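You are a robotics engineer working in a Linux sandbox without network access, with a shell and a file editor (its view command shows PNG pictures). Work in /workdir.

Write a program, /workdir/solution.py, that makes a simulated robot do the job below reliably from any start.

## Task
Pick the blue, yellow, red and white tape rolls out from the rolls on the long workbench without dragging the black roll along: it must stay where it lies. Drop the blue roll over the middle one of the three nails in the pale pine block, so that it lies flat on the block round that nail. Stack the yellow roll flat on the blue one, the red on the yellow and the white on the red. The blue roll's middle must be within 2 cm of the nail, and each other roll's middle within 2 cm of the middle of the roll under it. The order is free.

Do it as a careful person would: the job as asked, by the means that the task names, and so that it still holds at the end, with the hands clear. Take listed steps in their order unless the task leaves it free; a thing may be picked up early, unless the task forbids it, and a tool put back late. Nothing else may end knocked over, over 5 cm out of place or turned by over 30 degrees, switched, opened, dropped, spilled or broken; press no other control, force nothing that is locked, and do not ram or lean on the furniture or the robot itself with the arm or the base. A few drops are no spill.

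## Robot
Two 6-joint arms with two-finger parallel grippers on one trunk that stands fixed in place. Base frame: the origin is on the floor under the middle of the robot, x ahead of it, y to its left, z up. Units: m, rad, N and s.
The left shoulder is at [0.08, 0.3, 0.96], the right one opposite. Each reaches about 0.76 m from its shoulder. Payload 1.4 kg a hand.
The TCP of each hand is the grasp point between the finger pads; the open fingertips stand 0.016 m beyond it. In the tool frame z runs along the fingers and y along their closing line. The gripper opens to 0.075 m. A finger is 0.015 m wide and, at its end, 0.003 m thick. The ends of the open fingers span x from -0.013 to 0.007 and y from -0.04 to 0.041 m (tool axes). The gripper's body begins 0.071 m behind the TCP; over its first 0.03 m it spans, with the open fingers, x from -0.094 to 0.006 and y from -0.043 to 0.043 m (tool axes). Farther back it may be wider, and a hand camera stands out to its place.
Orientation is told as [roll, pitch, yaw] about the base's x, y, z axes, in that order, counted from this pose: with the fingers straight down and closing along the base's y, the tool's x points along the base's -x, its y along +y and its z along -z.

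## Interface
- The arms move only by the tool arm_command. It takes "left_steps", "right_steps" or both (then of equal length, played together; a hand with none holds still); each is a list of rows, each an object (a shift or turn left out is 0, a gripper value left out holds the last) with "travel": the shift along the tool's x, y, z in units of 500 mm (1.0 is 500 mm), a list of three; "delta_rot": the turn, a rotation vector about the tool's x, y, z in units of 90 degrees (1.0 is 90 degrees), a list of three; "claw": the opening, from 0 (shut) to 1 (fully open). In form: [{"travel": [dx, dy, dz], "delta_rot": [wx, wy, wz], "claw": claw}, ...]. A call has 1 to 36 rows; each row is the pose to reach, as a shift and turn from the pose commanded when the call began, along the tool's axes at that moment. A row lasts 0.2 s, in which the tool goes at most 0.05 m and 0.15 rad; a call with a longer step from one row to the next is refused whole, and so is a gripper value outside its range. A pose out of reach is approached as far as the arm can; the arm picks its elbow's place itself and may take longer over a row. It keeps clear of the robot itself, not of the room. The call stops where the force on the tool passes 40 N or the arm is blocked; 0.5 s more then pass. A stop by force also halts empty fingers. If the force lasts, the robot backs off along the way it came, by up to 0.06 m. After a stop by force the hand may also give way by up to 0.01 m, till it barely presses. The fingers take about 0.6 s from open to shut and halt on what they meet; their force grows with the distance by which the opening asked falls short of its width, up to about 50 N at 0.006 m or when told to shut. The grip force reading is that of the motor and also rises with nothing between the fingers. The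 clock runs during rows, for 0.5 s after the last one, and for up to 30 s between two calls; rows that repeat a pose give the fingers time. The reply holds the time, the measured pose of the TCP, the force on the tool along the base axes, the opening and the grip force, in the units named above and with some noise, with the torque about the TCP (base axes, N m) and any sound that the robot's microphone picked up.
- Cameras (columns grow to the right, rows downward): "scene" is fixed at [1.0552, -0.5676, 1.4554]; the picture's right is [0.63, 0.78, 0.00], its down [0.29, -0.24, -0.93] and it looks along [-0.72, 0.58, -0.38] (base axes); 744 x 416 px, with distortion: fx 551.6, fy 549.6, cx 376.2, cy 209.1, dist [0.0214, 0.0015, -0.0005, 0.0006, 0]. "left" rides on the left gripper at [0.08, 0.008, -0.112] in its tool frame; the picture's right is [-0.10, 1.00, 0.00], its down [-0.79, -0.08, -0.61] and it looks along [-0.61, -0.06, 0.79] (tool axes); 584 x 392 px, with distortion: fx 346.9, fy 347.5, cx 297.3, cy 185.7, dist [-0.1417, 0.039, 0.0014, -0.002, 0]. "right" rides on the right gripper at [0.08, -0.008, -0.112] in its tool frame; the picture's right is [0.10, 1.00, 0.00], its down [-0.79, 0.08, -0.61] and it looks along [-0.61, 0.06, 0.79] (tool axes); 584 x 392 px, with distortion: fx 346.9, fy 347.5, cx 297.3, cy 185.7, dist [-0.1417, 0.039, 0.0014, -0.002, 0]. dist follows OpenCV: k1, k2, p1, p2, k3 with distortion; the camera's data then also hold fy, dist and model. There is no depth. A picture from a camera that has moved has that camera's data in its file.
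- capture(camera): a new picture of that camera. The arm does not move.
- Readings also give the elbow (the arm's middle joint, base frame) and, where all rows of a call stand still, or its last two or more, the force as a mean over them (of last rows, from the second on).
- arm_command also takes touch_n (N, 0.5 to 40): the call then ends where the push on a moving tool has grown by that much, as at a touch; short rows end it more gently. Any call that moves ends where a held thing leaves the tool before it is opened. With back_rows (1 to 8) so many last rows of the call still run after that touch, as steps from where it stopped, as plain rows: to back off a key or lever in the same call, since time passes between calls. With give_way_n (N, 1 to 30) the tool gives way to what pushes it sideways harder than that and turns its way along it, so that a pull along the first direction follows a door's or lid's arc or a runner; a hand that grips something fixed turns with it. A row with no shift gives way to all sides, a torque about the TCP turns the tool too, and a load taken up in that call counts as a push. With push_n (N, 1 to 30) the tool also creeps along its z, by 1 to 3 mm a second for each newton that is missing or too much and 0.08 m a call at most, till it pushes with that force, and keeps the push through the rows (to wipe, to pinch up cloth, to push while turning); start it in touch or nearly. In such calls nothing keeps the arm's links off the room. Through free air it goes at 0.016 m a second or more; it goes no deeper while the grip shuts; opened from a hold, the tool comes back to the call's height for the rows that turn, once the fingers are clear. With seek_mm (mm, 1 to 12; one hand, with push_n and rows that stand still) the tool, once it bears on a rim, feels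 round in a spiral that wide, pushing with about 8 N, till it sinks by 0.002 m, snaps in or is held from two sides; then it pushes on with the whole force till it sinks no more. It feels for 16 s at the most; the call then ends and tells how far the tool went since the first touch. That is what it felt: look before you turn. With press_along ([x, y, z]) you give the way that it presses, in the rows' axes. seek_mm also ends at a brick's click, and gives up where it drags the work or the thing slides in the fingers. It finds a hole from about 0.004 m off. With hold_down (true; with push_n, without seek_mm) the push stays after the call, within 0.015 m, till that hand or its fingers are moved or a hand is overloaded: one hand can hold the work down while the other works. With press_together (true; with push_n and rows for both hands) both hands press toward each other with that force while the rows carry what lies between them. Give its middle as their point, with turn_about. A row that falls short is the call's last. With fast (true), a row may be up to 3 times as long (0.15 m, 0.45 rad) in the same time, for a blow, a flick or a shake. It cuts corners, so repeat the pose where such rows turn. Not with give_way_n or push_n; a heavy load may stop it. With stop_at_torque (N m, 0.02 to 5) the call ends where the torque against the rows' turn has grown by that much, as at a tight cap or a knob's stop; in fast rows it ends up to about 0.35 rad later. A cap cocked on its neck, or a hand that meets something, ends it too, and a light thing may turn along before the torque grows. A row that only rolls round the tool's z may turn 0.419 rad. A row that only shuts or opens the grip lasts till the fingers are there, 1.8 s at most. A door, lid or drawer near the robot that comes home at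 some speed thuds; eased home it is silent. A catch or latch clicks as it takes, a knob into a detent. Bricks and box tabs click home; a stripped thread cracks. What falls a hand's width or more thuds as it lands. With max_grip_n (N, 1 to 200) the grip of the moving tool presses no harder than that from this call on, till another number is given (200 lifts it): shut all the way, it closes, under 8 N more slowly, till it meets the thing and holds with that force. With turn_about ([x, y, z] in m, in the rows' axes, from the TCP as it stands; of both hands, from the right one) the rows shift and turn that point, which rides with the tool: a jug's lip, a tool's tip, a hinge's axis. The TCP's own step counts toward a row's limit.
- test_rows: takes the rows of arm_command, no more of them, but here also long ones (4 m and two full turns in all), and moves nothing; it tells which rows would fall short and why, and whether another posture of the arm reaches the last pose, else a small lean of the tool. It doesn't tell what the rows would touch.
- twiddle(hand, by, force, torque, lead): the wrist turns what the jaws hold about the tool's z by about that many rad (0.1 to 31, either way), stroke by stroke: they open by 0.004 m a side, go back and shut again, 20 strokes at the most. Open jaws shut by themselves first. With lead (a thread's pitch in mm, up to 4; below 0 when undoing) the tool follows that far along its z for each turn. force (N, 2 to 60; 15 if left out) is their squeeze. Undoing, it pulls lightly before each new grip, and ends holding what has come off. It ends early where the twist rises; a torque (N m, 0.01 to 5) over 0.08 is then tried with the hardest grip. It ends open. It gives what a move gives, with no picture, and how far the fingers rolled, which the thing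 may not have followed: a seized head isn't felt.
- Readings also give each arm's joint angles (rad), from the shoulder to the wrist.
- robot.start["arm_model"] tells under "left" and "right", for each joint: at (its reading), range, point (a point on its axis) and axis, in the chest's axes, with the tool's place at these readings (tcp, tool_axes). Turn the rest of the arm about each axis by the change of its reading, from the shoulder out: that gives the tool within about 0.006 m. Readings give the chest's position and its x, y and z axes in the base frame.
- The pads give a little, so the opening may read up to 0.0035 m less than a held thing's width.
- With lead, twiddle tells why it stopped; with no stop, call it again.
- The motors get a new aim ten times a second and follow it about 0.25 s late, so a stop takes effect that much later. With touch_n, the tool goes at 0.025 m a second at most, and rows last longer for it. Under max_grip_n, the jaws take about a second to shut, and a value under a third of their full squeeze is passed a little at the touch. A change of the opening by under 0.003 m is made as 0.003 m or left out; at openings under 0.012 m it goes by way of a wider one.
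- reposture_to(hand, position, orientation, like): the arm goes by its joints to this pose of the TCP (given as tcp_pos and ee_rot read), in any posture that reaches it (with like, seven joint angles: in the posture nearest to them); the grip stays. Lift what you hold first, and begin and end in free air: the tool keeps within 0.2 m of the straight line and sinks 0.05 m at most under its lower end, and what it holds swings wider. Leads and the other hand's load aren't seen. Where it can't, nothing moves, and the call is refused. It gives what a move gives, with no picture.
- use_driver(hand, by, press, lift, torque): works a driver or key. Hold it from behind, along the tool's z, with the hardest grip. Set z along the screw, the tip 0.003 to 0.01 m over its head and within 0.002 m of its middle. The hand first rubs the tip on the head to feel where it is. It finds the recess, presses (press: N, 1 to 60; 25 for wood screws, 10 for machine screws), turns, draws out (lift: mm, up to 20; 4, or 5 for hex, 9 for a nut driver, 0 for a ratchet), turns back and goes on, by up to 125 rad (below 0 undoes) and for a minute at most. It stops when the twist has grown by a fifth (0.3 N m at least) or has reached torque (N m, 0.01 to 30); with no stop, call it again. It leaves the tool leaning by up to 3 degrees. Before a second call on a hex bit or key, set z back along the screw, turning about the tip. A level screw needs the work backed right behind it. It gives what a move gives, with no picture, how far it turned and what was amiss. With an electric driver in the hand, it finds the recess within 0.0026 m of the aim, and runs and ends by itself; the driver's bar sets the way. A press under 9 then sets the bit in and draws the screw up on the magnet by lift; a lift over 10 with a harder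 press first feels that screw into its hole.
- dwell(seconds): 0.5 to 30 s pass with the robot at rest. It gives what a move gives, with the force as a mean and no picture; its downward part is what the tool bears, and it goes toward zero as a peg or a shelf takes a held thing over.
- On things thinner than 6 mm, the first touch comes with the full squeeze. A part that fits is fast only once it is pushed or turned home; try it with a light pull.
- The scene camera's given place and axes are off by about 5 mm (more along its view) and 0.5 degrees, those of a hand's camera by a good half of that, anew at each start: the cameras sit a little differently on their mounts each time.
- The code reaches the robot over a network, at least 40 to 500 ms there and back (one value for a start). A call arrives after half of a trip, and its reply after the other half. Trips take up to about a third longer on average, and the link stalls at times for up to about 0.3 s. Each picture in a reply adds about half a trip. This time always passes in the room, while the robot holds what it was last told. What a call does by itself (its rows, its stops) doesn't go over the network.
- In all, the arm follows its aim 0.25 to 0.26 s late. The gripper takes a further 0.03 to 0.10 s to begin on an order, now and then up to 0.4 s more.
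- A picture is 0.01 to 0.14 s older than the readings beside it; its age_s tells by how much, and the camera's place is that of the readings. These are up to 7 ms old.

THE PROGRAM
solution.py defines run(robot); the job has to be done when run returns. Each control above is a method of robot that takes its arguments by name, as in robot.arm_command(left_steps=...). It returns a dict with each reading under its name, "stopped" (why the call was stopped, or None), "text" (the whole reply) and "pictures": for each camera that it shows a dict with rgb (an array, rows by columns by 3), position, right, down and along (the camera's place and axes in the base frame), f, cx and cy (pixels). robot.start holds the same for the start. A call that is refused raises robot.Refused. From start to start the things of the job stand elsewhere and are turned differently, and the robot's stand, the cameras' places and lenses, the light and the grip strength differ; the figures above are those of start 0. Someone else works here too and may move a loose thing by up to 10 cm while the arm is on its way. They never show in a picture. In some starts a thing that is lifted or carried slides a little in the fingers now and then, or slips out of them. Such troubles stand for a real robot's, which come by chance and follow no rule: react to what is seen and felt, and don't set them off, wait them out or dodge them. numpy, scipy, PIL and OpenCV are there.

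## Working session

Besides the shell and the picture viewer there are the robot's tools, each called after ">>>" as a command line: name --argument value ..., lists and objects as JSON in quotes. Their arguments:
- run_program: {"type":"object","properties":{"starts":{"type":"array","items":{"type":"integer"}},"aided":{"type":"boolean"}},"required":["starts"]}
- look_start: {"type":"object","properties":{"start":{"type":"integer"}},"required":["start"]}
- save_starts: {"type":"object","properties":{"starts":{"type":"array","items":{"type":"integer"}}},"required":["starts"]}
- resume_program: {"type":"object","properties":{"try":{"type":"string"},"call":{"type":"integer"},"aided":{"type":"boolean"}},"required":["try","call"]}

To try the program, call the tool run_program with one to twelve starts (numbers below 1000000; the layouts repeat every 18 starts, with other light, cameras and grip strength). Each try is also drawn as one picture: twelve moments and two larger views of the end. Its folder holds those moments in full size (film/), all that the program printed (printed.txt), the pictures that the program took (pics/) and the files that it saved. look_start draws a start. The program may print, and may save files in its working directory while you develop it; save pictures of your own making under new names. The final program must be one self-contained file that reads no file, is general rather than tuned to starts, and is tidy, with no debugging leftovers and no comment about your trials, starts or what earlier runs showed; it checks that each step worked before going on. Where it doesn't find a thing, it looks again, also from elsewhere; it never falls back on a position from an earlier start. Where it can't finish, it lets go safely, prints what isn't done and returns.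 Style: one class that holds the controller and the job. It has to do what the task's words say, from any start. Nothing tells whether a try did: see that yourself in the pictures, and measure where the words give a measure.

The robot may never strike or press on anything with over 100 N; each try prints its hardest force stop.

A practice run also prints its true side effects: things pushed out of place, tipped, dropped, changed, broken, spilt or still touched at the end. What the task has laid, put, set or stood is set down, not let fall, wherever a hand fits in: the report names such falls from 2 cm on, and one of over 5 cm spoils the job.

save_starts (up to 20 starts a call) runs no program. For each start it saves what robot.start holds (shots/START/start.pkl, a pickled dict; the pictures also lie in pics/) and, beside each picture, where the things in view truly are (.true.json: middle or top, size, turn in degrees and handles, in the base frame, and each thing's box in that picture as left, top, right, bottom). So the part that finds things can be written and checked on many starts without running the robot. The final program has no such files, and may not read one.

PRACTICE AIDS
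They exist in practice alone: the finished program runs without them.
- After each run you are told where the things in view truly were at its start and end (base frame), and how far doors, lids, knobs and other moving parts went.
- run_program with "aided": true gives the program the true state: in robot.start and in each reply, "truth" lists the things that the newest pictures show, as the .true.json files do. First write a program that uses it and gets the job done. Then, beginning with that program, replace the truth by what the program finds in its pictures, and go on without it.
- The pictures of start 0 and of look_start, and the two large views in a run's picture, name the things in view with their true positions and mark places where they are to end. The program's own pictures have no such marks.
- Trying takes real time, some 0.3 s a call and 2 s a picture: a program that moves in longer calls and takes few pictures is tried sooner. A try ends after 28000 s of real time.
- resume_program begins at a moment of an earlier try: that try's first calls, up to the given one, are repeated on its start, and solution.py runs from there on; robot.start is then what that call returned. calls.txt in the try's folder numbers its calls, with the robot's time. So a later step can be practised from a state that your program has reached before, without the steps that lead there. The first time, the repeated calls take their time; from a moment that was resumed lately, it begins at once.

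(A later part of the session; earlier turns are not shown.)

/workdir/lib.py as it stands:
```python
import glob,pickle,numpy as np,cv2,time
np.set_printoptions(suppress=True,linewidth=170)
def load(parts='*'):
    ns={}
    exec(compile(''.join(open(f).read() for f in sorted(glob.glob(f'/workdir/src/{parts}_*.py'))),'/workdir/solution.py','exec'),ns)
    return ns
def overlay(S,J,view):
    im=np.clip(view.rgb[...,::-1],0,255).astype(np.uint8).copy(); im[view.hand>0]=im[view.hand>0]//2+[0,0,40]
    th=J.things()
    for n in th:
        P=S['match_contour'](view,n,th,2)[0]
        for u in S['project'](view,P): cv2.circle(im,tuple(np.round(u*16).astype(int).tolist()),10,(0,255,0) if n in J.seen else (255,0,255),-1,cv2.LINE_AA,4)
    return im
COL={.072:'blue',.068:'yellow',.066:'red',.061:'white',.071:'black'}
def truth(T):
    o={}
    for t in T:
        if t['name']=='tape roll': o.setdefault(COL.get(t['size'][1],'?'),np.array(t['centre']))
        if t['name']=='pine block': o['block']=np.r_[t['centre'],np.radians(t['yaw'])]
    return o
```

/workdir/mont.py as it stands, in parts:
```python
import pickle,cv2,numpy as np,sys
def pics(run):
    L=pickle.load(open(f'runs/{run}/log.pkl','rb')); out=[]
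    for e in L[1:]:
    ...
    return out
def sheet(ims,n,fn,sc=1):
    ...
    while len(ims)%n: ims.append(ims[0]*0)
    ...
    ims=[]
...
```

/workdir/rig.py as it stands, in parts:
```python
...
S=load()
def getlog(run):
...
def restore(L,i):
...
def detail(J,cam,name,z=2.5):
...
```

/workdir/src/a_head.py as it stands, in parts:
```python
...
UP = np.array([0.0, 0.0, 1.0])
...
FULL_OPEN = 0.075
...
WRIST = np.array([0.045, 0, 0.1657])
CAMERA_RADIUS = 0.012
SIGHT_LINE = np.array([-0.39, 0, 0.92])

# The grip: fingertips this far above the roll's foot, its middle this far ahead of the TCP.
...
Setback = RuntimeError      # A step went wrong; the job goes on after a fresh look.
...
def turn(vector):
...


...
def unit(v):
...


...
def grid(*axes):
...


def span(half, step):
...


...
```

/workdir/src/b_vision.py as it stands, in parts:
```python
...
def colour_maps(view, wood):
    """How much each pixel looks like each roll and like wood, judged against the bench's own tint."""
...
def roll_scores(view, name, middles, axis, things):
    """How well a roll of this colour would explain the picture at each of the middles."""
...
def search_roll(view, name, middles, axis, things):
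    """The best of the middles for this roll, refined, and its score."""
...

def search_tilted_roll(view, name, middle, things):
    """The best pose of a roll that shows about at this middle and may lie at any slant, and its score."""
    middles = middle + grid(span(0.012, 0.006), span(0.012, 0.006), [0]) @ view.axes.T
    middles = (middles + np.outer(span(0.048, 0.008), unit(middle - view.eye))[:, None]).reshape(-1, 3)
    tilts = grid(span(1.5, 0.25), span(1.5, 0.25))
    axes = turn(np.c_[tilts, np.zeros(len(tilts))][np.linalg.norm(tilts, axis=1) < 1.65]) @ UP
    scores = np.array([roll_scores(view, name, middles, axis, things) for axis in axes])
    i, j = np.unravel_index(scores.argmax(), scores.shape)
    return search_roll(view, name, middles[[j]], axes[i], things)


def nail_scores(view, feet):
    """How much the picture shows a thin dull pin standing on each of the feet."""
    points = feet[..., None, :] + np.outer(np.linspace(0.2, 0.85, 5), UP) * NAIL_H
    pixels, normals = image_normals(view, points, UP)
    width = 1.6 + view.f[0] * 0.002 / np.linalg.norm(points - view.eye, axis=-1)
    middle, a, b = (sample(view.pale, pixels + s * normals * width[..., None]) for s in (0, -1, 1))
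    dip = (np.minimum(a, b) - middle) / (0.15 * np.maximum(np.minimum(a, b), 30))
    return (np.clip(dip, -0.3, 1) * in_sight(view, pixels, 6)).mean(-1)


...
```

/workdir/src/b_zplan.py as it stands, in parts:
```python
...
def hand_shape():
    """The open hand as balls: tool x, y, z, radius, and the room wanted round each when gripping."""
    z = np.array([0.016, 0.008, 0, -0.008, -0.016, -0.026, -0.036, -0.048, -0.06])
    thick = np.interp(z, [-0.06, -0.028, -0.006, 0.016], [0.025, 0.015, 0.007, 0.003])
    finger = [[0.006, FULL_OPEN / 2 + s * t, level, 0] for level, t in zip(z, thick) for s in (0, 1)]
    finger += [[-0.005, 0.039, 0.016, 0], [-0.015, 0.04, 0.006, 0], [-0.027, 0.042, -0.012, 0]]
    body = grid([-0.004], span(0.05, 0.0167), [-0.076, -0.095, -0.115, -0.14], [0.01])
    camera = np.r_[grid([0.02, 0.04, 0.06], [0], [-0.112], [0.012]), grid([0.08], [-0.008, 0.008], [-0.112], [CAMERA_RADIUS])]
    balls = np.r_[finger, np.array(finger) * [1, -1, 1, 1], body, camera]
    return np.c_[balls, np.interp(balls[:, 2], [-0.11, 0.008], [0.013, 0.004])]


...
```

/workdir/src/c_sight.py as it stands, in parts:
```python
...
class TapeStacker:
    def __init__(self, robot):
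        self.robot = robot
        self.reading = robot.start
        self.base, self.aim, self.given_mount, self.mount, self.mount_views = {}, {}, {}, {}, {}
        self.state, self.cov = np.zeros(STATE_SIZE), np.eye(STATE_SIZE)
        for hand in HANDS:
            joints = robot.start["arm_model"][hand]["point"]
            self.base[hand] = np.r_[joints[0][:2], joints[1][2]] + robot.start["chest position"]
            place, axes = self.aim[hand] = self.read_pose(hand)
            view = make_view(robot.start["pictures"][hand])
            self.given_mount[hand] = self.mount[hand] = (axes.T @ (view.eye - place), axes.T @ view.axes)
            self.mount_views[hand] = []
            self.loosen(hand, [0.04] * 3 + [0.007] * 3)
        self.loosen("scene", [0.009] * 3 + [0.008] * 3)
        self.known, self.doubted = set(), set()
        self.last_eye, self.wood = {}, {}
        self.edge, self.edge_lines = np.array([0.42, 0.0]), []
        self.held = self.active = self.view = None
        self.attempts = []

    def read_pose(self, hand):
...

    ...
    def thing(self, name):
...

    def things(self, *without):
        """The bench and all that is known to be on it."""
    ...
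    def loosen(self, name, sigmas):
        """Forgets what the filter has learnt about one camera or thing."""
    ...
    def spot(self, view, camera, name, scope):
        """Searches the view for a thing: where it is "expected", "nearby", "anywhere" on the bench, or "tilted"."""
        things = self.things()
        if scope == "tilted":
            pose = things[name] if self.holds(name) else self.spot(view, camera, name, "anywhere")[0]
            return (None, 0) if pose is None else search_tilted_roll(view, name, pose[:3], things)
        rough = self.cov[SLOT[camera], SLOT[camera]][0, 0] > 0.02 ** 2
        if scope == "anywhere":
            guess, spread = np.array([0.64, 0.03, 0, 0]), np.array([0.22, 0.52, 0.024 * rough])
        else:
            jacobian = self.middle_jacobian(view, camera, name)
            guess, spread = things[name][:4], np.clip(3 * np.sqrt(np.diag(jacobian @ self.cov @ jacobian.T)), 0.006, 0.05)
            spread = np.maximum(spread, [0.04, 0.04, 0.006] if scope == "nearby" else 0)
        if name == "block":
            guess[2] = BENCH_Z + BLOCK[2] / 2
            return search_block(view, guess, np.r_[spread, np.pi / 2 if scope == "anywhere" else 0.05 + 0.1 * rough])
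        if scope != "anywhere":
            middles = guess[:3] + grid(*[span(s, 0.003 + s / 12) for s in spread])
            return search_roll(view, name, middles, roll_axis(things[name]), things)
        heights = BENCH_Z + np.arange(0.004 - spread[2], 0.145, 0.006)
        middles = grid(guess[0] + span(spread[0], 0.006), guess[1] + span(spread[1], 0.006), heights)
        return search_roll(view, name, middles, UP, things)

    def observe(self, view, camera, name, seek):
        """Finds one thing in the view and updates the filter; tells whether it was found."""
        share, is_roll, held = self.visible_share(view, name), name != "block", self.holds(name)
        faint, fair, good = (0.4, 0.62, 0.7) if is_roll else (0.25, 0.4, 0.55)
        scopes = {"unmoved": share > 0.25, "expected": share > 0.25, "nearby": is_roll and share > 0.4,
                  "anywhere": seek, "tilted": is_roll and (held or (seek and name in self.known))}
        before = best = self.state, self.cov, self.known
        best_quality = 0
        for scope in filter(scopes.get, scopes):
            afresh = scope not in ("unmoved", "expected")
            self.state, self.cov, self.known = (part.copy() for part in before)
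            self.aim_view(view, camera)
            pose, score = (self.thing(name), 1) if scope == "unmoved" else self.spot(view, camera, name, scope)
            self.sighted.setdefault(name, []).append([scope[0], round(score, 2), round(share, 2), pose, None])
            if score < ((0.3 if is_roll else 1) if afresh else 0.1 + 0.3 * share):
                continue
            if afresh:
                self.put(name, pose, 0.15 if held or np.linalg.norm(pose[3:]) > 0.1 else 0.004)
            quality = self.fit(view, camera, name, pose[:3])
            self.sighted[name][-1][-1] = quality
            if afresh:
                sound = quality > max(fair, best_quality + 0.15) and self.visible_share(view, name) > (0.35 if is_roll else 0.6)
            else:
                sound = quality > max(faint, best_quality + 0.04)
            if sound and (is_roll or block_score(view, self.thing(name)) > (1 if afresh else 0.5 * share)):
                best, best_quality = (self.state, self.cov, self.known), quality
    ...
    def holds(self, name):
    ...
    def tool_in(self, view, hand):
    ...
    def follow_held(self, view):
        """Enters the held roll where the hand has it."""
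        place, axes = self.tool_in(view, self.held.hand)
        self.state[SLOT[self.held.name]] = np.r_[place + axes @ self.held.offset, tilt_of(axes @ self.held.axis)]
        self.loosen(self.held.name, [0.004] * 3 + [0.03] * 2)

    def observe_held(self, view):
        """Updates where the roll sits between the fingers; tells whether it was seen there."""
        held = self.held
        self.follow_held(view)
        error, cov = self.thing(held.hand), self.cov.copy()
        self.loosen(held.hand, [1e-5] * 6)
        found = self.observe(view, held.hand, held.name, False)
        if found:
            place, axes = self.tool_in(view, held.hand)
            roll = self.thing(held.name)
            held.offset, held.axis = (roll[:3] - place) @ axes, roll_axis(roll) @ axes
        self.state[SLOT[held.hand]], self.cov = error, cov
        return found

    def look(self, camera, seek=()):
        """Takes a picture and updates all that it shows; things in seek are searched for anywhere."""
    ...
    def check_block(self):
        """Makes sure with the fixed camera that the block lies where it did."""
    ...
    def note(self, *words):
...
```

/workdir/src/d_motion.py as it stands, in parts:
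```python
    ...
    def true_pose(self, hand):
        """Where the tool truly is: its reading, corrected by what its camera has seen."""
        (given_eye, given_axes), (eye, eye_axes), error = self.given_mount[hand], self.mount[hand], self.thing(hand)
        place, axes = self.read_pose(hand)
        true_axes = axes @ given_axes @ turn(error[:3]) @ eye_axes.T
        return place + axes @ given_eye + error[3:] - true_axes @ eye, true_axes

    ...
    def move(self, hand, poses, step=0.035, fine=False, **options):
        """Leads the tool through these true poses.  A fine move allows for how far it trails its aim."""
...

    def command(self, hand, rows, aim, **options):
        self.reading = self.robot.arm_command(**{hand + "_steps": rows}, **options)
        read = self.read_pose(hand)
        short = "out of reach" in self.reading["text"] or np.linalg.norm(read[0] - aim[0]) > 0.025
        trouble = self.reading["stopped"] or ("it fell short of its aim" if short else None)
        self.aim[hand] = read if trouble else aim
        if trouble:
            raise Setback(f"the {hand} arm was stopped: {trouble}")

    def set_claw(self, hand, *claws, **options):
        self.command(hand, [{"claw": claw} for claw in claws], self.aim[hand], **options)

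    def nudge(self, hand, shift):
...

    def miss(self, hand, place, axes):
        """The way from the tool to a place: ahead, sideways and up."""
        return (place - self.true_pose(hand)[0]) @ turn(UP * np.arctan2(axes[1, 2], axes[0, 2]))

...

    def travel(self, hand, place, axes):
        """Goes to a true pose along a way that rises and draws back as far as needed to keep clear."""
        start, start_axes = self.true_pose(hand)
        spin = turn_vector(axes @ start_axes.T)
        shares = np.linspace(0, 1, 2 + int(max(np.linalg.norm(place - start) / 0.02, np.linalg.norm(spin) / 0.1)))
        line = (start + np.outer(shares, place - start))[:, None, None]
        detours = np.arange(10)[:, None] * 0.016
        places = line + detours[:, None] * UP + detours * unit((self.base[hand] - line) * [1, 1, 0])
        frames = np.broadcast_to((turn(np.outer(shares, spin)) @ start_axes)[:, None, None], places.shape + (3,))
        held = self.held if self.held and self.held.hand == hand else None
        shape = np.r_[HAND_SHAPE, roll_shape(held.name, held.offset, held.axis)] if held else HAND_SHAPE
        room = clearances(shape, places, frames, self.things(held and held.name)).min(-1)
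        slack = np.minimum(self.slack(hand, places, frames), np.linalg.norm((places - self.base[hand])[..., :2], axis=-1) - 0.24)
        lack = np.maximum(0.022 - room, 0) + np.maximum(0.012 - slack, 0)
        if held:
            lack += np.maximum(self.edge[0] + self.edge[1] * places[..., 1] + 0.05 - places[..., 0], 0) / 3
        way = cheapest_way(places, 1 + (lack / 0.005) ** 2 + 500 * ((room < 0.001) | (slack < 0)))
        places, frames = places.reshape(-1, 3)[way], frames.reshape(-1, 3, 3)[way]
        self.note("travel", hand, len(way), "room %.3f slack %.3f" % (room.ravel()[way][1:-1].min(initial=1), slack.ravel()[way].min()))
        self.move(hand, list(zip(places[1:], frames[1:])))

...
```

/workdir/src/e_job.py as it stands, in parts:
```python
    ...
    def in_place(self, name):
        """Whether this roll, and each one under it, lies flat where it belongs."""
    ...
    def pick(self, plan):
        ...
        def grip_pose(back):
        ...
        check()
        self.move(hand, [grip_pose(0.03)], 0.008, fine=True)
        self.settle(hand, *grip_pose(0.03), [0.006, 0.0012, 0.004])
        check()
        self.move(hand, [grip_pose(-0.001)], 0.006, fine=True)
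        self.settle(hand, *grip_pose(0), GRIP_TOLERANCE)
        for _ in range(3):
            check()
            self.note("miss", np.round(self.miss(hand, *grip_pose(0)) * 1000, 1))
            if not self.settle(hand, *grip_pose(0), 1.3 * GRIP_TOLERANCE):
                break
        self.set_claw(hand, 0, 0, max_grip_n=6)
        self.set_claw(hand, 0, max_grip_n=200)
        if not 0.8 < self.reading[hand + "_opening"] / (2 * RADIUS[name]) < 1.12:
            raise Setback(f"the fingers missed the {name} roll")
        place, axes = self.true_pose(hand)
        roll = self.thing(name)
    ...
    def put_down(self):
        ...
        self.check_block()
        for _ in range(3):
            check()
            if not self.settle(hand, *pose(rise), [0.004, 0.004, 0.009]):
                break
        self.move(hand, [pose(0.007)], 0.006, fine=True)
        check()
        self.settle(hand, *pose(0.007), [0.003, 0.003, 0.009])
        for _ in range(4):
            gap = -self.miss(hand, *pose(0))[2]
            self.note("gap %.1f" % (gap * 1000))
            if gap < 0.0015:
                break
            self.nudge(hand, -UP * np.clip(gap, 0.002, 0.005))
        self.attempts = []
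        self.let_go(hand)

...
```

View /workdir/pics/m.png

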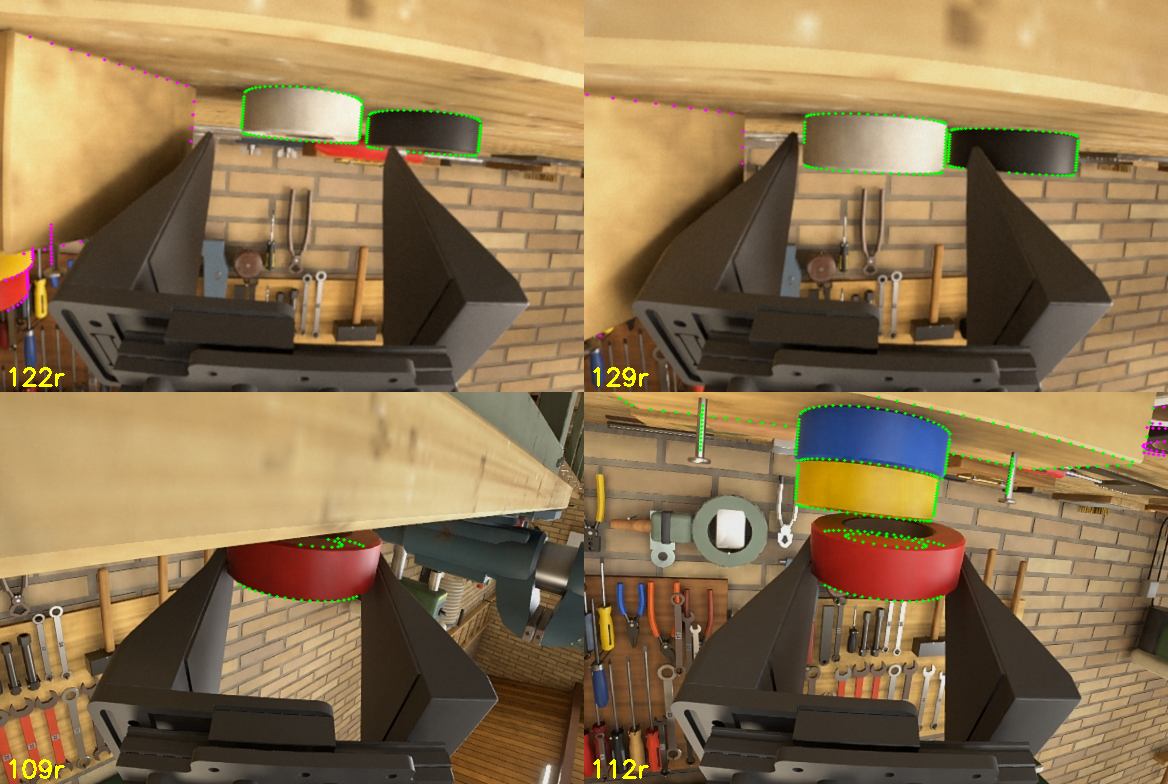

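```bash
cd /workdir; cat > t_x.py <<'E'
from rig import *
import re
L=getlog('012_start12')
J,cam,seek,T=restore(L,129);J.look(cam);p,R=J.true_pose(cam);p=p+T['white'][:3]-J.thing('white')[:3]
b=np.r_[T['block'][:3],np.radians(119)];print('heading',np.degrees(np.arctan2(R[1,2],R[0,2])),'y axis',R[:,1])
for z in (-.01,-.03,-.05,-.066,-.08,-.1):
    row=[]
    for x in (.006,-.01,-.025,-.04,-.055,-.09):
        ys=np.arange(.03,.12,.001);P=p+np.c_[x+0*ys,-ys,z+0*ys]@R.T;d=S['distance_to'](P,'block',b);row.append(int(ys[(d<0).argmax()]*1e3) if (d<0).any() else 0)
    print(z,row)
X=[]
for d in sorted(glob.glob('runs/01[0-2]_start*')):
    L=pickle.load(open(d+'/log.pkl','rb'));Y=[]
    for m in re.finditer(r'\[(\d+)\]   cmd (.) (\d+) t\d+ lag \[(.*?)\]',open(d+'/notes.txt').read()):
        r=L[int(m[1])]['r'];h={'l':'left','r':'right'}[m[2]];q=np.array(r[h+'_tcp_pos'])-[.06,.3 if h=='left' else -.3,0]
        Y.append(np.array(m[4].split(),float)@S['turn']([0,0,np.arctan2(q[1],q[0])]))
    Y=np.array(Y);print(d[5:],'radial',np.percentile(Y[:,0],[0,5,95,100]).round(),'side',np.percentile(Y[:,1],[0,5,95,100]).round(),'up',np.percentile(Y[:,2],[0,5,95,100]).round())
E
python3 t_x.py
```

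```text
heading 8.797803373555265 y axis [-0.13359856  0.99052111  0.03192736]
-0.01 [55, 59, 78, 98, 0, 0]
-0.03 [61, 58, 54, 0, 0, 0]
-0.05 [68, 64, 99, 0, 0, 0]
-0.066 [73, 99, 0, 0, 0, 0]
-0.08 [77, 0, 0, 0, 0, 0]
-0.1 [0, 0, 0, 0, 0, 0]
010_start0 radial [-6. -4.  3.  5.] side [-6. -3.  2.  4.] up [-10.  -8.   6.  11.]
010_start16 radial [-5. -3.  4.  5.] side [-3. -2.  2.  2.] up [-16. -11.   6.   6.]
010_start3 radial [-5. -4.  3.  4.] side [-3. -1.  3.  4.] up [-11.  -9.   6.   7.]
011_start1 radial [-6. -4.  3.  4.] side [-3. -2.  2.  2.] up [-11.  -8.   5.   6.]
011_start2 radial [-5. -4.  3.  5.] side [-3. -3.  2.  3.] up [-12. -10.   8.  11.]
011_start4 radial [-6. -4.  4.  6.] side [-3. -2.  2.  3.] up [-12.  -9.   8.  21.]
011_start5 radial [-6. -5.  4.  5.] side [-3. -2.  3.  4.] up [-13.  -8.   7.  14.]
011_start6 radial [-6. -5.  2.  4.] side [-3. -2.  2.  3.] up [-10.  -8.   6.   9.]
011_start7 radial [-5. -5.  3.  4.] side [-3. -2.  2.  3.] up [-11.  -8.   5.   8.]
012_start10 radial [-4. -4.  3.  4.] side [-3. -1.  2.  3.] up [-11.  -8.   6.   8.]
012_start11 radial [-5. -4.  4.  4.] side [-3. -2.  2.  3.] up [-13.  -7.   7.   9.]
012_start12 radial [-4. -4.  5.  9.] side [-3. -1.  8. 19.] up [-18.  -9.   5.   7.]
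012_start13 radial [-5. -4.  3.  5.] side [-4. -3.  2.  4.] up [-11.  -9.   5.   7.]
012_start14 radial [-6. -5.  3.  4.] side [-4. -2.  2.  3.] up [-10.  -5.   5.   7.]
012_start15 radial [-8. -4.  3.  5.] side [-3. -2.  2.  3.] up [-10.  -8.   7.   8.]
012_start17 radial [-5. -4.  3.  5.] side [-2. -1.  2.  4.] up [-11.  -8.   4.   7.]
012_start2 radial [-5. -4.  3.  4.] side [-3. -2.  3.  3.] up [-13. -11.   7.   9.]
012_start5 radial [-10.  -5.   7.  10.] side [-4. -2.  2.  4.] up [-24. -11.  11.  26.]
012_start8 radial [-6. -4.  3.  4.] side [-3. -2.  3.  3.] up [-11.  -9.   4.   8.]
012_start9 radial [-5. -4.  4.  4.] side [-4. -2.  2.  3.] up [-11.  -8.   7.   9.]
```

```bash
cd /workdir; cat > seg.sh <<'E'
#!/bin/sh
awk -v a=$2 -v b=$3 '{n=substr($1,2)+0} n>=a&&n<=b' /workdir/runs/$1/notes.txt | sed 's/  */ /g' | cut -c1-${4:-170}
E
chmod +x seg.sh; ./seg.sh 012_start17 101 113 140; echo; ./seg.sh 012_start13 150 157 140
```

```text
[101] look l red:u100/69/94 yel:u100/100/81
[101] err blo[7 3 0] blu[7 4 0] yel[7 4 0] red[ 6 5 -1] whi[6 4 0] bla[5 5 0] cam [-0.9 3.8 -0.3] [-4. -7. 2.]
[101] held [8.8 0.1 6.1] tilt [ 0.8 -0.6] true [ 0.548 -0.112 1.055 171. 1. ]
[102] cmd l 1 t170 lag [-0.9 4.9 -2.2] F [-7. 6. -3.] op 0.0559 50.5 tcp [ 0.5544 -0.1079 1.0577] 
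[103] look l red:u100/68/95 yel:u100/100/76
[103] err blo[6 3 0] blu[6 4 0] yel[7 4 0] red[6 5 0] whi[6 4 0] bla[4 5 0] cam [-0.7 3.7 -0.2] [-5. -7. 2.]
[103] held [9. 0. 5.9] tilt [ 1.4 -0.4] true [ 0.549 -0.113 1.046 171. 1. ]
[104] cmd l 1 t172 lag [-2.1 2.5 2. ] F [ 1. -1. 1.] op 0.0559 50.0 tcp [ 0.5556 -0.1111 1.059 ] 
[105] look l red:u100/68/94 yel:u100/100/77
[105] err blo[4 1 0] blu[5 2 0] yel[5 2 0] red[5 2 0] whi[4 3 0] bla[3 3 0] cam [-0.6 3.4 -0.2] [ -8. -10. 2.]
[105] held [ 8.6 -0. 6.5] tilt [ 0.3 -0.2] true [ 0.549 -0.119 1.048 170. 1. ]
[106] cmd l 1 t174 lag [-3.1 0.5 2.2] F [-0. 1. 0.] op 0.0559 50.3 tcp [ 0.5546 -0.1127 1.0593] 
[106] gap 11.6
[107] cmd l 1 t175 lag [-2. -0.1 2.6] F [ 1. -1. 2.] op 0.0559 50.0 tcp [ 0.5557 -0.1133 1.0547] 
[107] gap 7.0
[108] cmd l 1 t176 lag [-0.3 -1.5 2.7] F [ 9. -6. 3.] op 0.0559 50.8 tcp [ 0.5574 -0.1147 1.0498] 
[108] gap 2.1
[109] cmd l 1 t178 lag [ 0.7 -2.1 4.3] F [ 4. -4. 4.] op 0.0559 50.3 tcp [ 0.5584 -0.1153 1.0493] 
[109] gap 1.6
[110] cmd l 1 t179 lag [ 2.4 -3. 6.8] F [10. -9. 6.] op 0.0559 49.9 tcp [ 0.5601 -0.1162 1.0498] 
[111] cmd l 2 t181 lag [ 1.2 -2.1 1.2] F [ 2. -2. 1.] op 0.0749 0.1 tcp [ 0.5589 -0.1153 1.0442] 
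[112] cmd l 8 t183 lag [ 0.7 -2.2 -5.4] F [ 5. -5. 2.] op 0.0749 0.1 tcp [ 0.518 -0.0811 1.0743] 
[113] look l red:u100/100/93 yel:u100/66/79
[113] err blo[5 1 0] blu[5 2 0] yel[6 2 0] red[4 3 1] whi[4 2 0] bla[3 3 0] cam [-0.8 3.4 -0.2] [ -7. -10. 3.]
[113] plan white right [48. 31.] None 0.98 0.98
[113] travel left 22 room 0.039 slack 0.041

[150] cmd r 2 t224 lag [ 0.2 0.9 -7.2] F [9. 4. 5.] op 0.0527 55.5 tcp [ 0.5664 -0.1113 1.0685] 
[151] look r whi:u100/70/51,e69/70/56,n70/70/52,t71/70/54 red:u100/54/86 bla:u100/50/80 yel:u100/43/92
[151] err blo[5 5 0] blu[3 6 1] yel[3 5 1] red[2 5 1] whi[ 6 8 -2] bla[2 7 0] cam [-1.2 2. -0.9] [ 4. 3. -2.]
[151] held [ 5.3 1.1 14.2] tilt [-1.4 4.4] true [ 0.566 -0.116 1.057 167. 1. ]
[152] cmd r 1 t226 lag [ 1.9 1.3 -10.7] F [3. 1. 1.] op 0.0527 55.8 tcp [ 0.5633 -0.1129 1.0715] 
[153] cmd r 1 t228 lag [ 1.1 1. -6.7] F [6. 3. 4.] op 0.0527 55.1 tcp [ 0.56 -0.1141 1.0755] 
[153] gap 5.8
[154] cmd r 1 t229 lag [ 0.1 1.1 -8.7] F [6. 2. 3.] op 0.0527 54.9 tcp [ 0.559 -0.114 1.0685] 
[154] gap -1.2
[155] cmd r 2 t230 lag [-0.2 1.6 -9.1] F [-1. 1. 1.] op 0.0747 0.0 tcp [ 0.5587 -0.1135 1.0681] 
[156] cmd r 8 t233 lag [ 2.6 1.8 -9.4] F [ 1. 1. -1.] op 0.0747 0.0 tcp [ 0.5208 -0.1294 1.1152] 
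[157] look r bla:u100/100/80 whi:u100/74/86 red:u100/49/89 yel:u100/26/95
[157] err blo[4 6 0] blu[3 6 1] yel[3 6 1] red[2 6 1] whi[2 6 1] bla[2 7 0] cam [-1.2 2. -0.9] [ 3. 4. -1.]
[157] travel right 5 room 0.042 slack 0.032
```

```bash
cd /workdir; cat > t_one.py <<'E'
from rig import *
ims=[]
for a in sys.argv[1:]:
    r,i,n,*z=a.split(':');L=getlog(r);J,cam,seek,T=restore(L,int(i));J.look(cam,seek)
    print(a,' '.join(f"{x[0]}{x[1]*100:.0f}/{(x[4] or 0)*100:.0f}" for x in J.sighted.get(n,[])),J.thing(n).round(3),T.get(n),J.held and J.held.offset.round(4))
    ims.append(detail(J,cam,n,*map(float,z)))
sheet(ims,2,'pics/m.png',1)
E
grep -h "look . whi" runs/012_start*/notes.txt | grep "whi[^ ]*,t" | wc -l; grep -h -c "held" runs/012_start13/notes.txt; grep "look . whi[^ ]*,t" runs/012_start*/notes.txt | cut -c1-100 | head -12; python3 t_one.py 012_start13:151:white 012_start12:135:white
```

```text
3
25
runs/012_start13/notes.txt:[151] look r whi:u100/70/51,e69/70/56,n70/70/52,t71/70/54 red:u100/54/86 
runs/012_start2/notes.txt:[131] look r whi:u100/70/51,e28/70/0,n62/70/52,t65/70/35 red:u100/63/90 bl
runs/012_start5/notes.txt:[189] look r whi:u100/72/53,e55/72/41,n55/72/49,t51/72/50 red:u100/100/75 
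012_start13:151:white u100/51 e69/56 n70/52 t71/54 [ 0.572 -0.108  1.055 -0.025  0.077] [  0.566  -0.116   1.057 167.      1.   ] [0.0053 0.0011 0.0142]
012_start12:135:white u100/65 e49/44 [ 0.545  0.036  0.943 -0.021  0.036] [  0.543   0.037   0.944 177.      3.   ] [ 0.0064 -0.0002  0.0039]
```

View /workdir/pics/m.png

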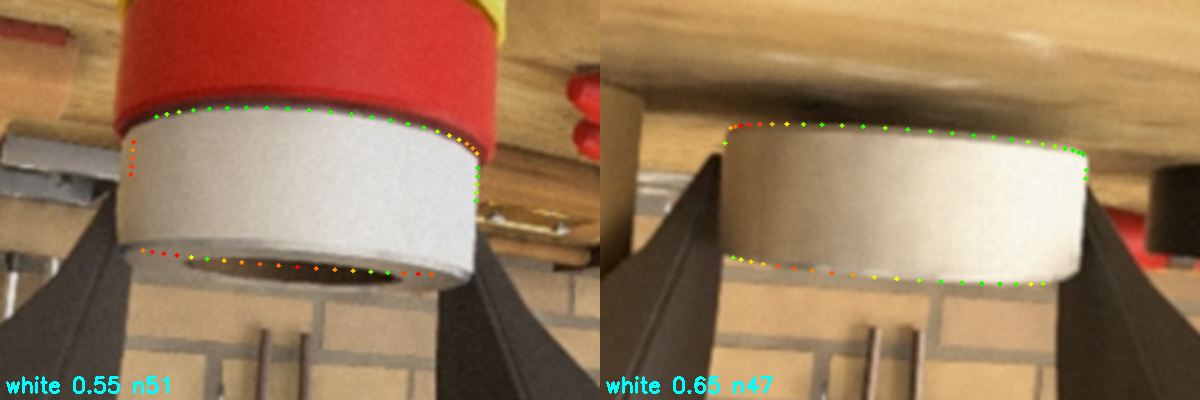

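```bash
cd /workdir; python3 - <<'E'
s=open('src/b_zplan.py').read()
a=s.index("    z = np.array([0.016");b=s.index("    camera = np.r_[")
s=s[:a]+'''    finger = []
    for z in (0.016, 0.008, 0, -0.008, -0.017, -0.027, -0.038, -0.05, -0.062):
        thick = np.interp(z, [-0.06, -0.028, -0.006, 0.016], [0.026, 0.016, 0.007, 0.003])
        back = np.interp(z, [-0.058, -0.012, 0.006, 0.016], [-0.055, -0.027, -0.015, -0.005])
        finger += [[x, FULL_OPEN / 2 + thick, z, 0] for x in np.linspace(0.006, back, 2 + int((0.006 - back) / 0.018))]
        finger += [[0.006, FULL_OPEN / 2, z, 0]] * (z > -0.02)
    body = np.r_[grid([-0.004], span(0.05, 0.0167), [-0.076, -0.095, -0.115, -0.14], [0.01]),
                 grid([-0.04, -0.08], span(0.03, 0.03), [-0.085], [0.015])]
'''+s[b:]
open('src/b_zplan.py','w').write(s)

s=open('src/b_vision.py').read()
a=s.index("def search_tilted_roll(");b=s.index("def nail_scores(")
s=s[:a]+'''def search_tilted_roll(view, name, middles, axes, things):
    """The best pose of a roll among these middles and axes, refined, and its score."""
    scores = np.array([roll_scores(view, name, middles, axis, things) for axis in axes])
    found = [search_roll(view, name, middles[[scores[i].argmax()]], axes[i], things) for i in scores.max(1).argsort()[-4:]]
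    return max(found, key=lambda pair: pair[1])


'''+s[b:]
open('src/b_vision.py','w').write(s)

s=open('src/c_sight.py').read()
s=s.replace('''        if scope == "tilted":
            pose = things[name] if self.holds(name) else self.spot(view, camera, name, "anywhere")[0]
            return (None, 0) if pose is None else search_tilted_roll(view, name, pose[:3], things)
''','''        if scope == "slid":
            place, axes = self.tool_in(view, camera)
            middles = place + (self.held.offset * [1, 0, 1] + grid(span(0.024, 0.003), [0], span(0.024, 0.003))) @ axes.T
            return search_tilted_roll(view, name, middles, turn(np.outer(span(0.7, 0.1), axes[:, 1])) @ axes @ self.held.axis, things)
        if scope == "tilted":
            pose = self.spot(view, camera, name, "anywhere")[0]
            if pose is None:
                return None, 0
            ray = unit(pose[:3] - view.eye)
            middles = pose[:3] + grid(span(0.012, 0.006), span(0.012, 0.006), span(0.048, 0.008)) @ np.r_[view.axes.T[:2], [ray]]
            tilts = grid(span(1.5, 0.25), span(1.5, 0.25), [0])
            return search_tilted_roll(view, name, middles, turn(tilts[np.linalg.norm(tilts, axis=1) < 1.65]) @ UP, things)
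''')
s=s.replace('''"""Searches the view for a thing: where it is "expected", "nearby", "anywhere" on the bench, or "tilted"."""''','''"""Searches the view for a thing; returns its best pose and the score of that.

        The scope is "expected", "nearby", "anywhere" on the bench, there and "tilted", or "slid" in the fingers.
        """''')
s=s.replace('''        scopes = {"unmoved": share > 0.25, "expected": share > 0.25, "nearby": is_roll and share > 0.4,
                  "anywhere": seek, "tilted": is_roll and (held or (seek and name in self.known))}''','''        scopes = {"unmoved": share > 0.25, "expected": share > 0.25, "nearby": is_roll and not held and share > 0.4,
                  "anywhere": seek, "tilted": is_roll and seek and name in self.known, "slid": held and share > 0.5}''')
s=s.replace("0.15 if held or np.linalg.norm(pose[3:]) > 0.1 else 0.004","0.1 if held or np.linalg.norm(pose[3:]) > 0.1 else 0.004")
s=s.replace("self.loosen(self.held.name, [0.004] * 3 + [0.03] * 2)","self.loosen(self.held.name, [0.002] * 3 + [0.015] * 2)")
s=s.replace('''        found = self.observe(view, held.hand, held.name, False)
''','''        unmasked = SimpleNamespace(**{**vars(view), "hand": np.zeros_like(view.hand)})
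        unmasked.colours = colour_maps(unmasked, self.wood[held.hand])
        found = self.observe(unmasked, held.hand, held.name, False)
''')
open('src/c_sight.py','w').write(s)

s=open('src/d_motion.py').read()
a=s.index("    def command(");b=s.index("    def set_claw(")
s=s[:a]+'''    def command(self, hand, rows, aim, **options):
        self.reading = self.robot.arm_command(**{hand + "_steps": rows}, **options)
        stop = self.reading["stopped"] or ("out of reach" if "out of reach" in self.reading["text"] else None)
        self.aim[hand] = self.read_pose(hand) if stop else aim
        if stop or np.linalg.norm(self.trail(hand)) > 0.035:
            raise Setback(f"the {hand} arm was stopped: {stop or 'held back'}")

    def trail(self, hand):
        """The way from the tool's reading to its aim."""
        return self.aim[hand][0] - self.read_pose(hand)[0]

'''+s[b:]
s=s.replace('''            place, axes = self.read_pose(hand)
            shift, twist = aims[0][0] - place, aims[0][1] @ axes.T
''','''            shift, twist = self.trail(hand), aims[0][1] @ self.read_pose(hand)[1].T
''')
a=s.index("    def miss(");b=s.index("    def travel(")
s=s[:a]+'''    def miss(self, hand, place):
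        return place - self.true_pose(hand)[0]

    def settle(self, hand, place, axes, within):
        """Makes up for the joints' friction till the tool is at the place; tells whether it had to move.

        The tolerances count ahead, sideways and up.
        """
        frame, trail = turn(UP * np.arctan2(axes[1, 2], axes[0, 2])), self.trail(hand)
        for count in range(5):
            miss = self.miss(hand, place) @ frame
            if (np.abs(miss) < within).all():
                break
            shift = np.clip(miss * [0.7, 1, 0.8], -0.01, 0.01) * (np.abs(miss) > np.multiply(within, [1, 0.4, 0.6]))
            self.nudge(hand, frame @ shift)
            if (np.abs((self.trail(hand) - trail) @ frame) > FRICTION_PLAY).any():
                self.nudge(hand, trail - self.trail(hand))
                raise Setback(f"something is in the way of the {hand} hand")
        return count > 0

    def touch_down(self, hand, place):
        """Lowers the tool to a place, and leaves it bearing on nothing; returns the height that it stays above."""
        trail = self.trail(hand)
        for _ in range(5):
            miss = self.miss(hand, place)
            self.note("gap", np.round(miss * 1000, 1))
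            if miss[2] > -0.002:
                break
            aside = 0.7 * miss[:2] * (np.linalg.norm(miss[:2]) > 0.003 and miss[2] < -0.004)
            self.nudge(hand, np.r_[np.clip(aside, -0.004, 0.004), max(miss[2], -0.005)])
        gap, pressed = -self.miss(hand, place)[2], (trail - self.trail(hand))[2]
        if pressed > 0.008:
            self.nudge(hand, UP * (pressed - 0.004))
        return gap

'''+s[b:]
open('src/d_motion.py','w').write(s)

s=open('src/a_head.py').read()
s=s.replace("CAMERA_RADIUS = 0.012\n","CAMERA_RADIUS = 0.012\nFRICTION_PLAY = np.array([0.015, 0.009, 0.024])\n")
open('src/a_head.py','w').write(s)

s=open('src/e_job.py').read()
a=s.index("        for _ in range(4):\n            gap");b=s.index("        self.attempts = []")
s=s[:a]+'''        if self.touch_down(hand, pose(0)[0]) > 0.008 and held.setbacks < 3:
            raise Setback(f"the {held.name} roll doesn't come down on its place")
'''+s[b:]
s=s.replace('''self.note("miss", np.round(self.miss(hand, *grip_pose(0)) * 1000, 1))''','''self.note("miss", np.round(self.miss(hand, grip_pose(0)[0]) * 1000, 1))''')
open('src/e_job.py','w').write(s)
E
./build.sh dev; python3 t_one.py 012_start13:151:white 012_start12:135:white 012_start5:112:red 012_start5:130:red; python3 t_x.py | head -0; python3 - <<'E'
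from rig import *
L=getlog('012_start12');J,cam,seek,T=restore(L,129);J.look(cam);p,R=J.true_pose(cam);print(len(S['HAND_SHAPE']),S['clearances'](S['HAND_SHAPE'],p,R,{'block':J.thing('block')}).min())
E
```

```text
012_start13:151:white u100/68 e64/68 [ 0.568 -0.111  1.057 -0.008  0.018] [  0.566  -0.116   1.057 167.      1.   ] [0.0062 0.     0.0092]
012_start12:135:white u100/68 e47/66 [ 0.544  0.035  0.943 -0.026  0.038] [  0.543   0.037   0.944 177.      3.   ] [ 0.0068 -0.0002  0.0035]
012_start5:112:red u100/36 e61/36 s88/69 [ 0.607 -0.103  1.042 -0.06   0.076] [  0.598  -0.107   1.041 170.      7.   ] [ 0.0049 -0.      0.0048]
012_start5:130:red u100/35 e62/32 s92/54 [ 0.634 -0.105  1.051  0.001 -0.011] [  0.602  -0.118   1.041 169.      8.   ] [-0.0136  0.0006  0.0216]
115 0.0008671253521283577Exception ignored on flushing sys.stdout:
BrokenPipeError: [Errno 32] Broken pipe
```

View /workdir/pics/m.png

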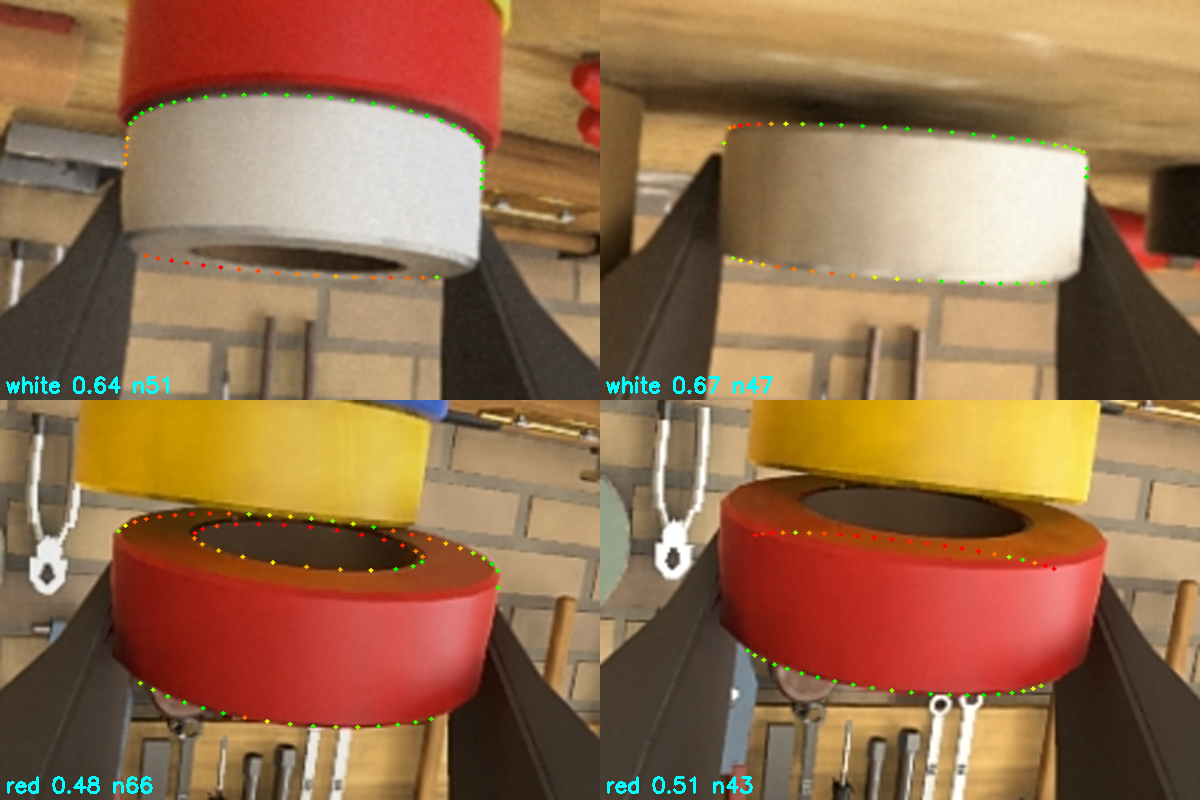

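```bash
cd /workdir; cat > t_scene.py <<'E'
import os; os.environ['OMP_NUM_THREADS']=os.environ['OPENBLAS_NUM_THREADS']='1'
from rig import *
from multiprocessing import Pool
cv2.setNumThreads(1)
def go(d):
    L=pickle.load(open(d+'/log.pkl','rb'));out=[];rng=np.random.default_rng(int(d.split('start')[1]))
    for i,e in enumerate(L):
        if 'snap' not in e or e['snap'][1]!='scene': continue
        for r in (0,rng.choice([.02,.04,.07,.1])):
            J,cam,seek,T=restore(L,i);b=J.thing('block');t=rng.uniform(0,7);st=[n for n in S['ORDER'] if J.in_place(n)]
            for n in ['block']+st: J.state[S['SLOT'][n]][:2]+=r*np.array([np.cos(t),np.sin(t)])
            t0=time.time()
            try: J.check_block();m=False
            except RuntimeError: m=True
            out.append((d[5:],i,r,m,len(st),np.linalg.norm((J.thing('block')-b)[:2])*1e3,time.time()-t0,' '.join(f"{x[0]}{x[1]*100:.0f}/{(x[4] or 0)*100:.0f}" for x in J.sighted['block'])))
    return out
R=sum(Pool(2).map(go,sorted(glob.glob('runs/'+sys.argv[1]+'*')),1),[])
for r in (0,.02,.04,.07,.1):
    for k in range(4):
        X=[x for x in R if x[2]==r and x[4]==k];print(r,'stack',k,len(X),'alarm',sum(x[3] for x in X),'err>8',sum(x[5]>8 for x in X),end=' | ')
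    print()
print('dt',np.mean([x[6] for x in R if not x[2]]))
for x in R[::2][::9]: print(x)
for x in [x for x in R if x[5]>8][:24]: print('BAD',x)
E
python3 t_scene.py 012 | sed 's/np.float64//g' | cut -c1-170
```

```text
0 stack 0 22 alarm 0 err>8 0 | 0 stack 1 22 alarm 0 err>8 0 | 0 stack 2 50 alarm 0 err>8 0 | 0 stack 3 24 alarm 0 err>8 0 | 
0.02 stack 0 3 alarm 0 err>8 3 | 0.02 stack 1 6 alarm 0 err>8 6 | 0.02 stack 2 10 alarm 1 err>8 9 | 0.02 stack 3 3 alarm 0 err>8 3 | 
0.04 stack 0 4 alarm 4 err>8 0 | 0.04 stack 1 7 alarm 4 err>8 4 | 0.04 stack 2 13 alarm 7 err>8 7 | 0.04 stack 3 7 alarm 3 err>8 4 | 
0.07 stack 0 5 alarm 5 err>8 0 | 0.07 stack 1 2 alarm 2 err>8 0 | 0.07 stack 2 9 alarm 4 err>8 5 | 0.07 stack 3 4 alarm 0 err>8 4 | 
0.1 stack 0 10 alarm 9 err>8 1 | 0.1 stack 1 7 alarm 3 err>8 4 | 0.1 stack 2 18 alarm 5 err>8 15 | 0.1 stack 3 10 alarm 3 err>8 9 | 
dt 0.4084874330940893
('012_start10', 15, 0, False, 0, (0.0), 0.05548882484436035, 'u100/66')
('012_start10', 128, 0, False, 3, (0.0), 0.04499363899230957, 'u100/56')
('012_start12', 14, 0, False, 0, (0.0), 0.04285144805908203, 'u100/75')
('012_start12', 137, 0, False, 3, (0.0), 0.6768050193786621, 'u100/37 e84/37 a86/0')
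('012_start13', 111, 0, False, 2, (0.0), 0.8020741939544678, 'u100/46 e62/46 a107/37')
('012_start14', 98, 0, False, 2, (0.0), 0.8339231014251709, 'u100/51 e111/51 a100/0')
('012_start15', 65, 0, False, 2, (0.0), 0.8327560424804688, 'u100/52 e103/52 a74/0')
('012_start17', 28, 0, False, 0, (0.0), 0.05441784858703613, 'u100/60')
('012_start2', 14, 0, False, 0, (0.0), 0.05186057090759277, 'u100/65')
('012_start2', 130, 0, False, 3, (0.0), 0.050379276275634766, 'u100/56')
('012_start5', 127, 0, False, 2, (0.0), 0.7205584049224854, 'u100/41 e70/41 a64/0')
('012_start8', 53, 0, False, 1, (0.0), 0.048371315002441406, 'u100/57')
('012_start9', 37, 0, False, 1, (0.0), 0.051279544830322266, 'u100/60')
('012_start9', 155, 0, False, 3, (0.0), 0.049190521240234375, 'u100/57')
BAD ('012_start10', 40, (0.02), False, 1, (20.000000000000014), 0.2692580223083496, 'u100/21 e136/56')
BAD ('012_start10', 53, (0.02), False, 1, (20.000000000000046), 0.7390062808990479, 'u100/35 e101/38 a121/42')
BAD ('012_start10', 65, (0.02), False, 2, (20.000000000000032), 0.7319631576538086, 'u100/43 e108/43 a122/42')
BAD ('012_start10', 79, (0.1), True, 2, (521.5307541351928), 0.6910691261291504, 'u100/11 e17/0 a121/42')
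BAD ('012_start10', 92, (0.02), False, 2, (20.000000000000018), 0.7411811351776123, 'u100/15 e106/54 a124/42')
BAD ('012_start10', 105, (0.1), True, 2, (520.5015044901514), 0.7282099723815918, 'u100/11 e15/0 a123/42')
BAD ('012_start10', 115, (0.1), True, 3, (527.9309836125973), 0.7096824645996094, 'u100/14 e18/0 a123/43')
BAD ('012_start10', 128, (0.02), False, 3, (20.00000000000001), 0.7472517490386963, 'u100/25 e87/45 a124/43')
BAD ('012_start11', 71, (0.02), False, 0, (19.99999999999998), 0.27760744094848633, 'u100/11 e181/61')
BAD ('012_start11', 84, (0.02), False, 0, (19.99999999999999), 0.8298299312591553, 'u100/17 e139/51 a140/56')
BAD ('012_start11', 95, (0.04), False, 1, (39.99999999999997), 0.7160065174102783, 'u100/18 e55/20 a87/0')
BAD ('012_start11', 109, (0.1), False, 1, (100.00000000000003), 0.6963105201721191, 'u100/8 e22/0 a78/0')
BAD ('012_start11', 121, (0.1), False, 2, (100.0), 0.7263331413269043, 'u100/14 e12/0 a80/0')
BAD ('012_start11', 134, (0.04), False, 2, (39.99999999999999), 0.7415778636932373, 'u100/21 e61/21 a87/0')
BAD ('012_start11', 145, (0.04), False, 3, (40.00000000000002), 0.7230973243713379, 'u100/15 e29/0 a80/0')
BAD ('012_start11', 160, (0.1), False, 3, (99.99999999999999), 0.7480061054229736, 'u100/12 e33/0 a79/0')
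BAD ('012_start12', 52, (0.02), False, 1, (20.000000000000036), 0.7547340393066406, 'u100/16 e74/18 a94/0')
BAD ('012_start12', 63, (0.1), False, 2, (99.99999999999999), 0.6723752021789551, 'u100/21 e28/0 a92/0')
BAD ('012_start12', 76, (0.02), False, 2, (19.99999999999998), 0.6781244277954102, 'u100/13 e111/40 a94/0')
BAD ('012_start12', 88, (0.04), False, 2, (39.99999999999994), 0.6583218574523926, 'u100/16 e1/0 a97/0')
BAD ('012_start12', 102, (0.04), False, 2, (39.99999999999998), 0.6627893447875977, 'u100/14 e15/0 a99/0')
BAD ('012_start12', 117, (0.07), False, 3, (70.00000000000003), 0.6665980815887451, 'u100/12 e27/0 a94/0')
BAD ('012_start12', 137, (0.07), False, 3, (70.0), 0.6722996234893799, 'u100/17 e26/0 a86/0')
BAD ('012_start13', 28, (0.1), False, 0, (100.0), 0.7191751003265381, 'u100/13 e25/0 a81/0')
```

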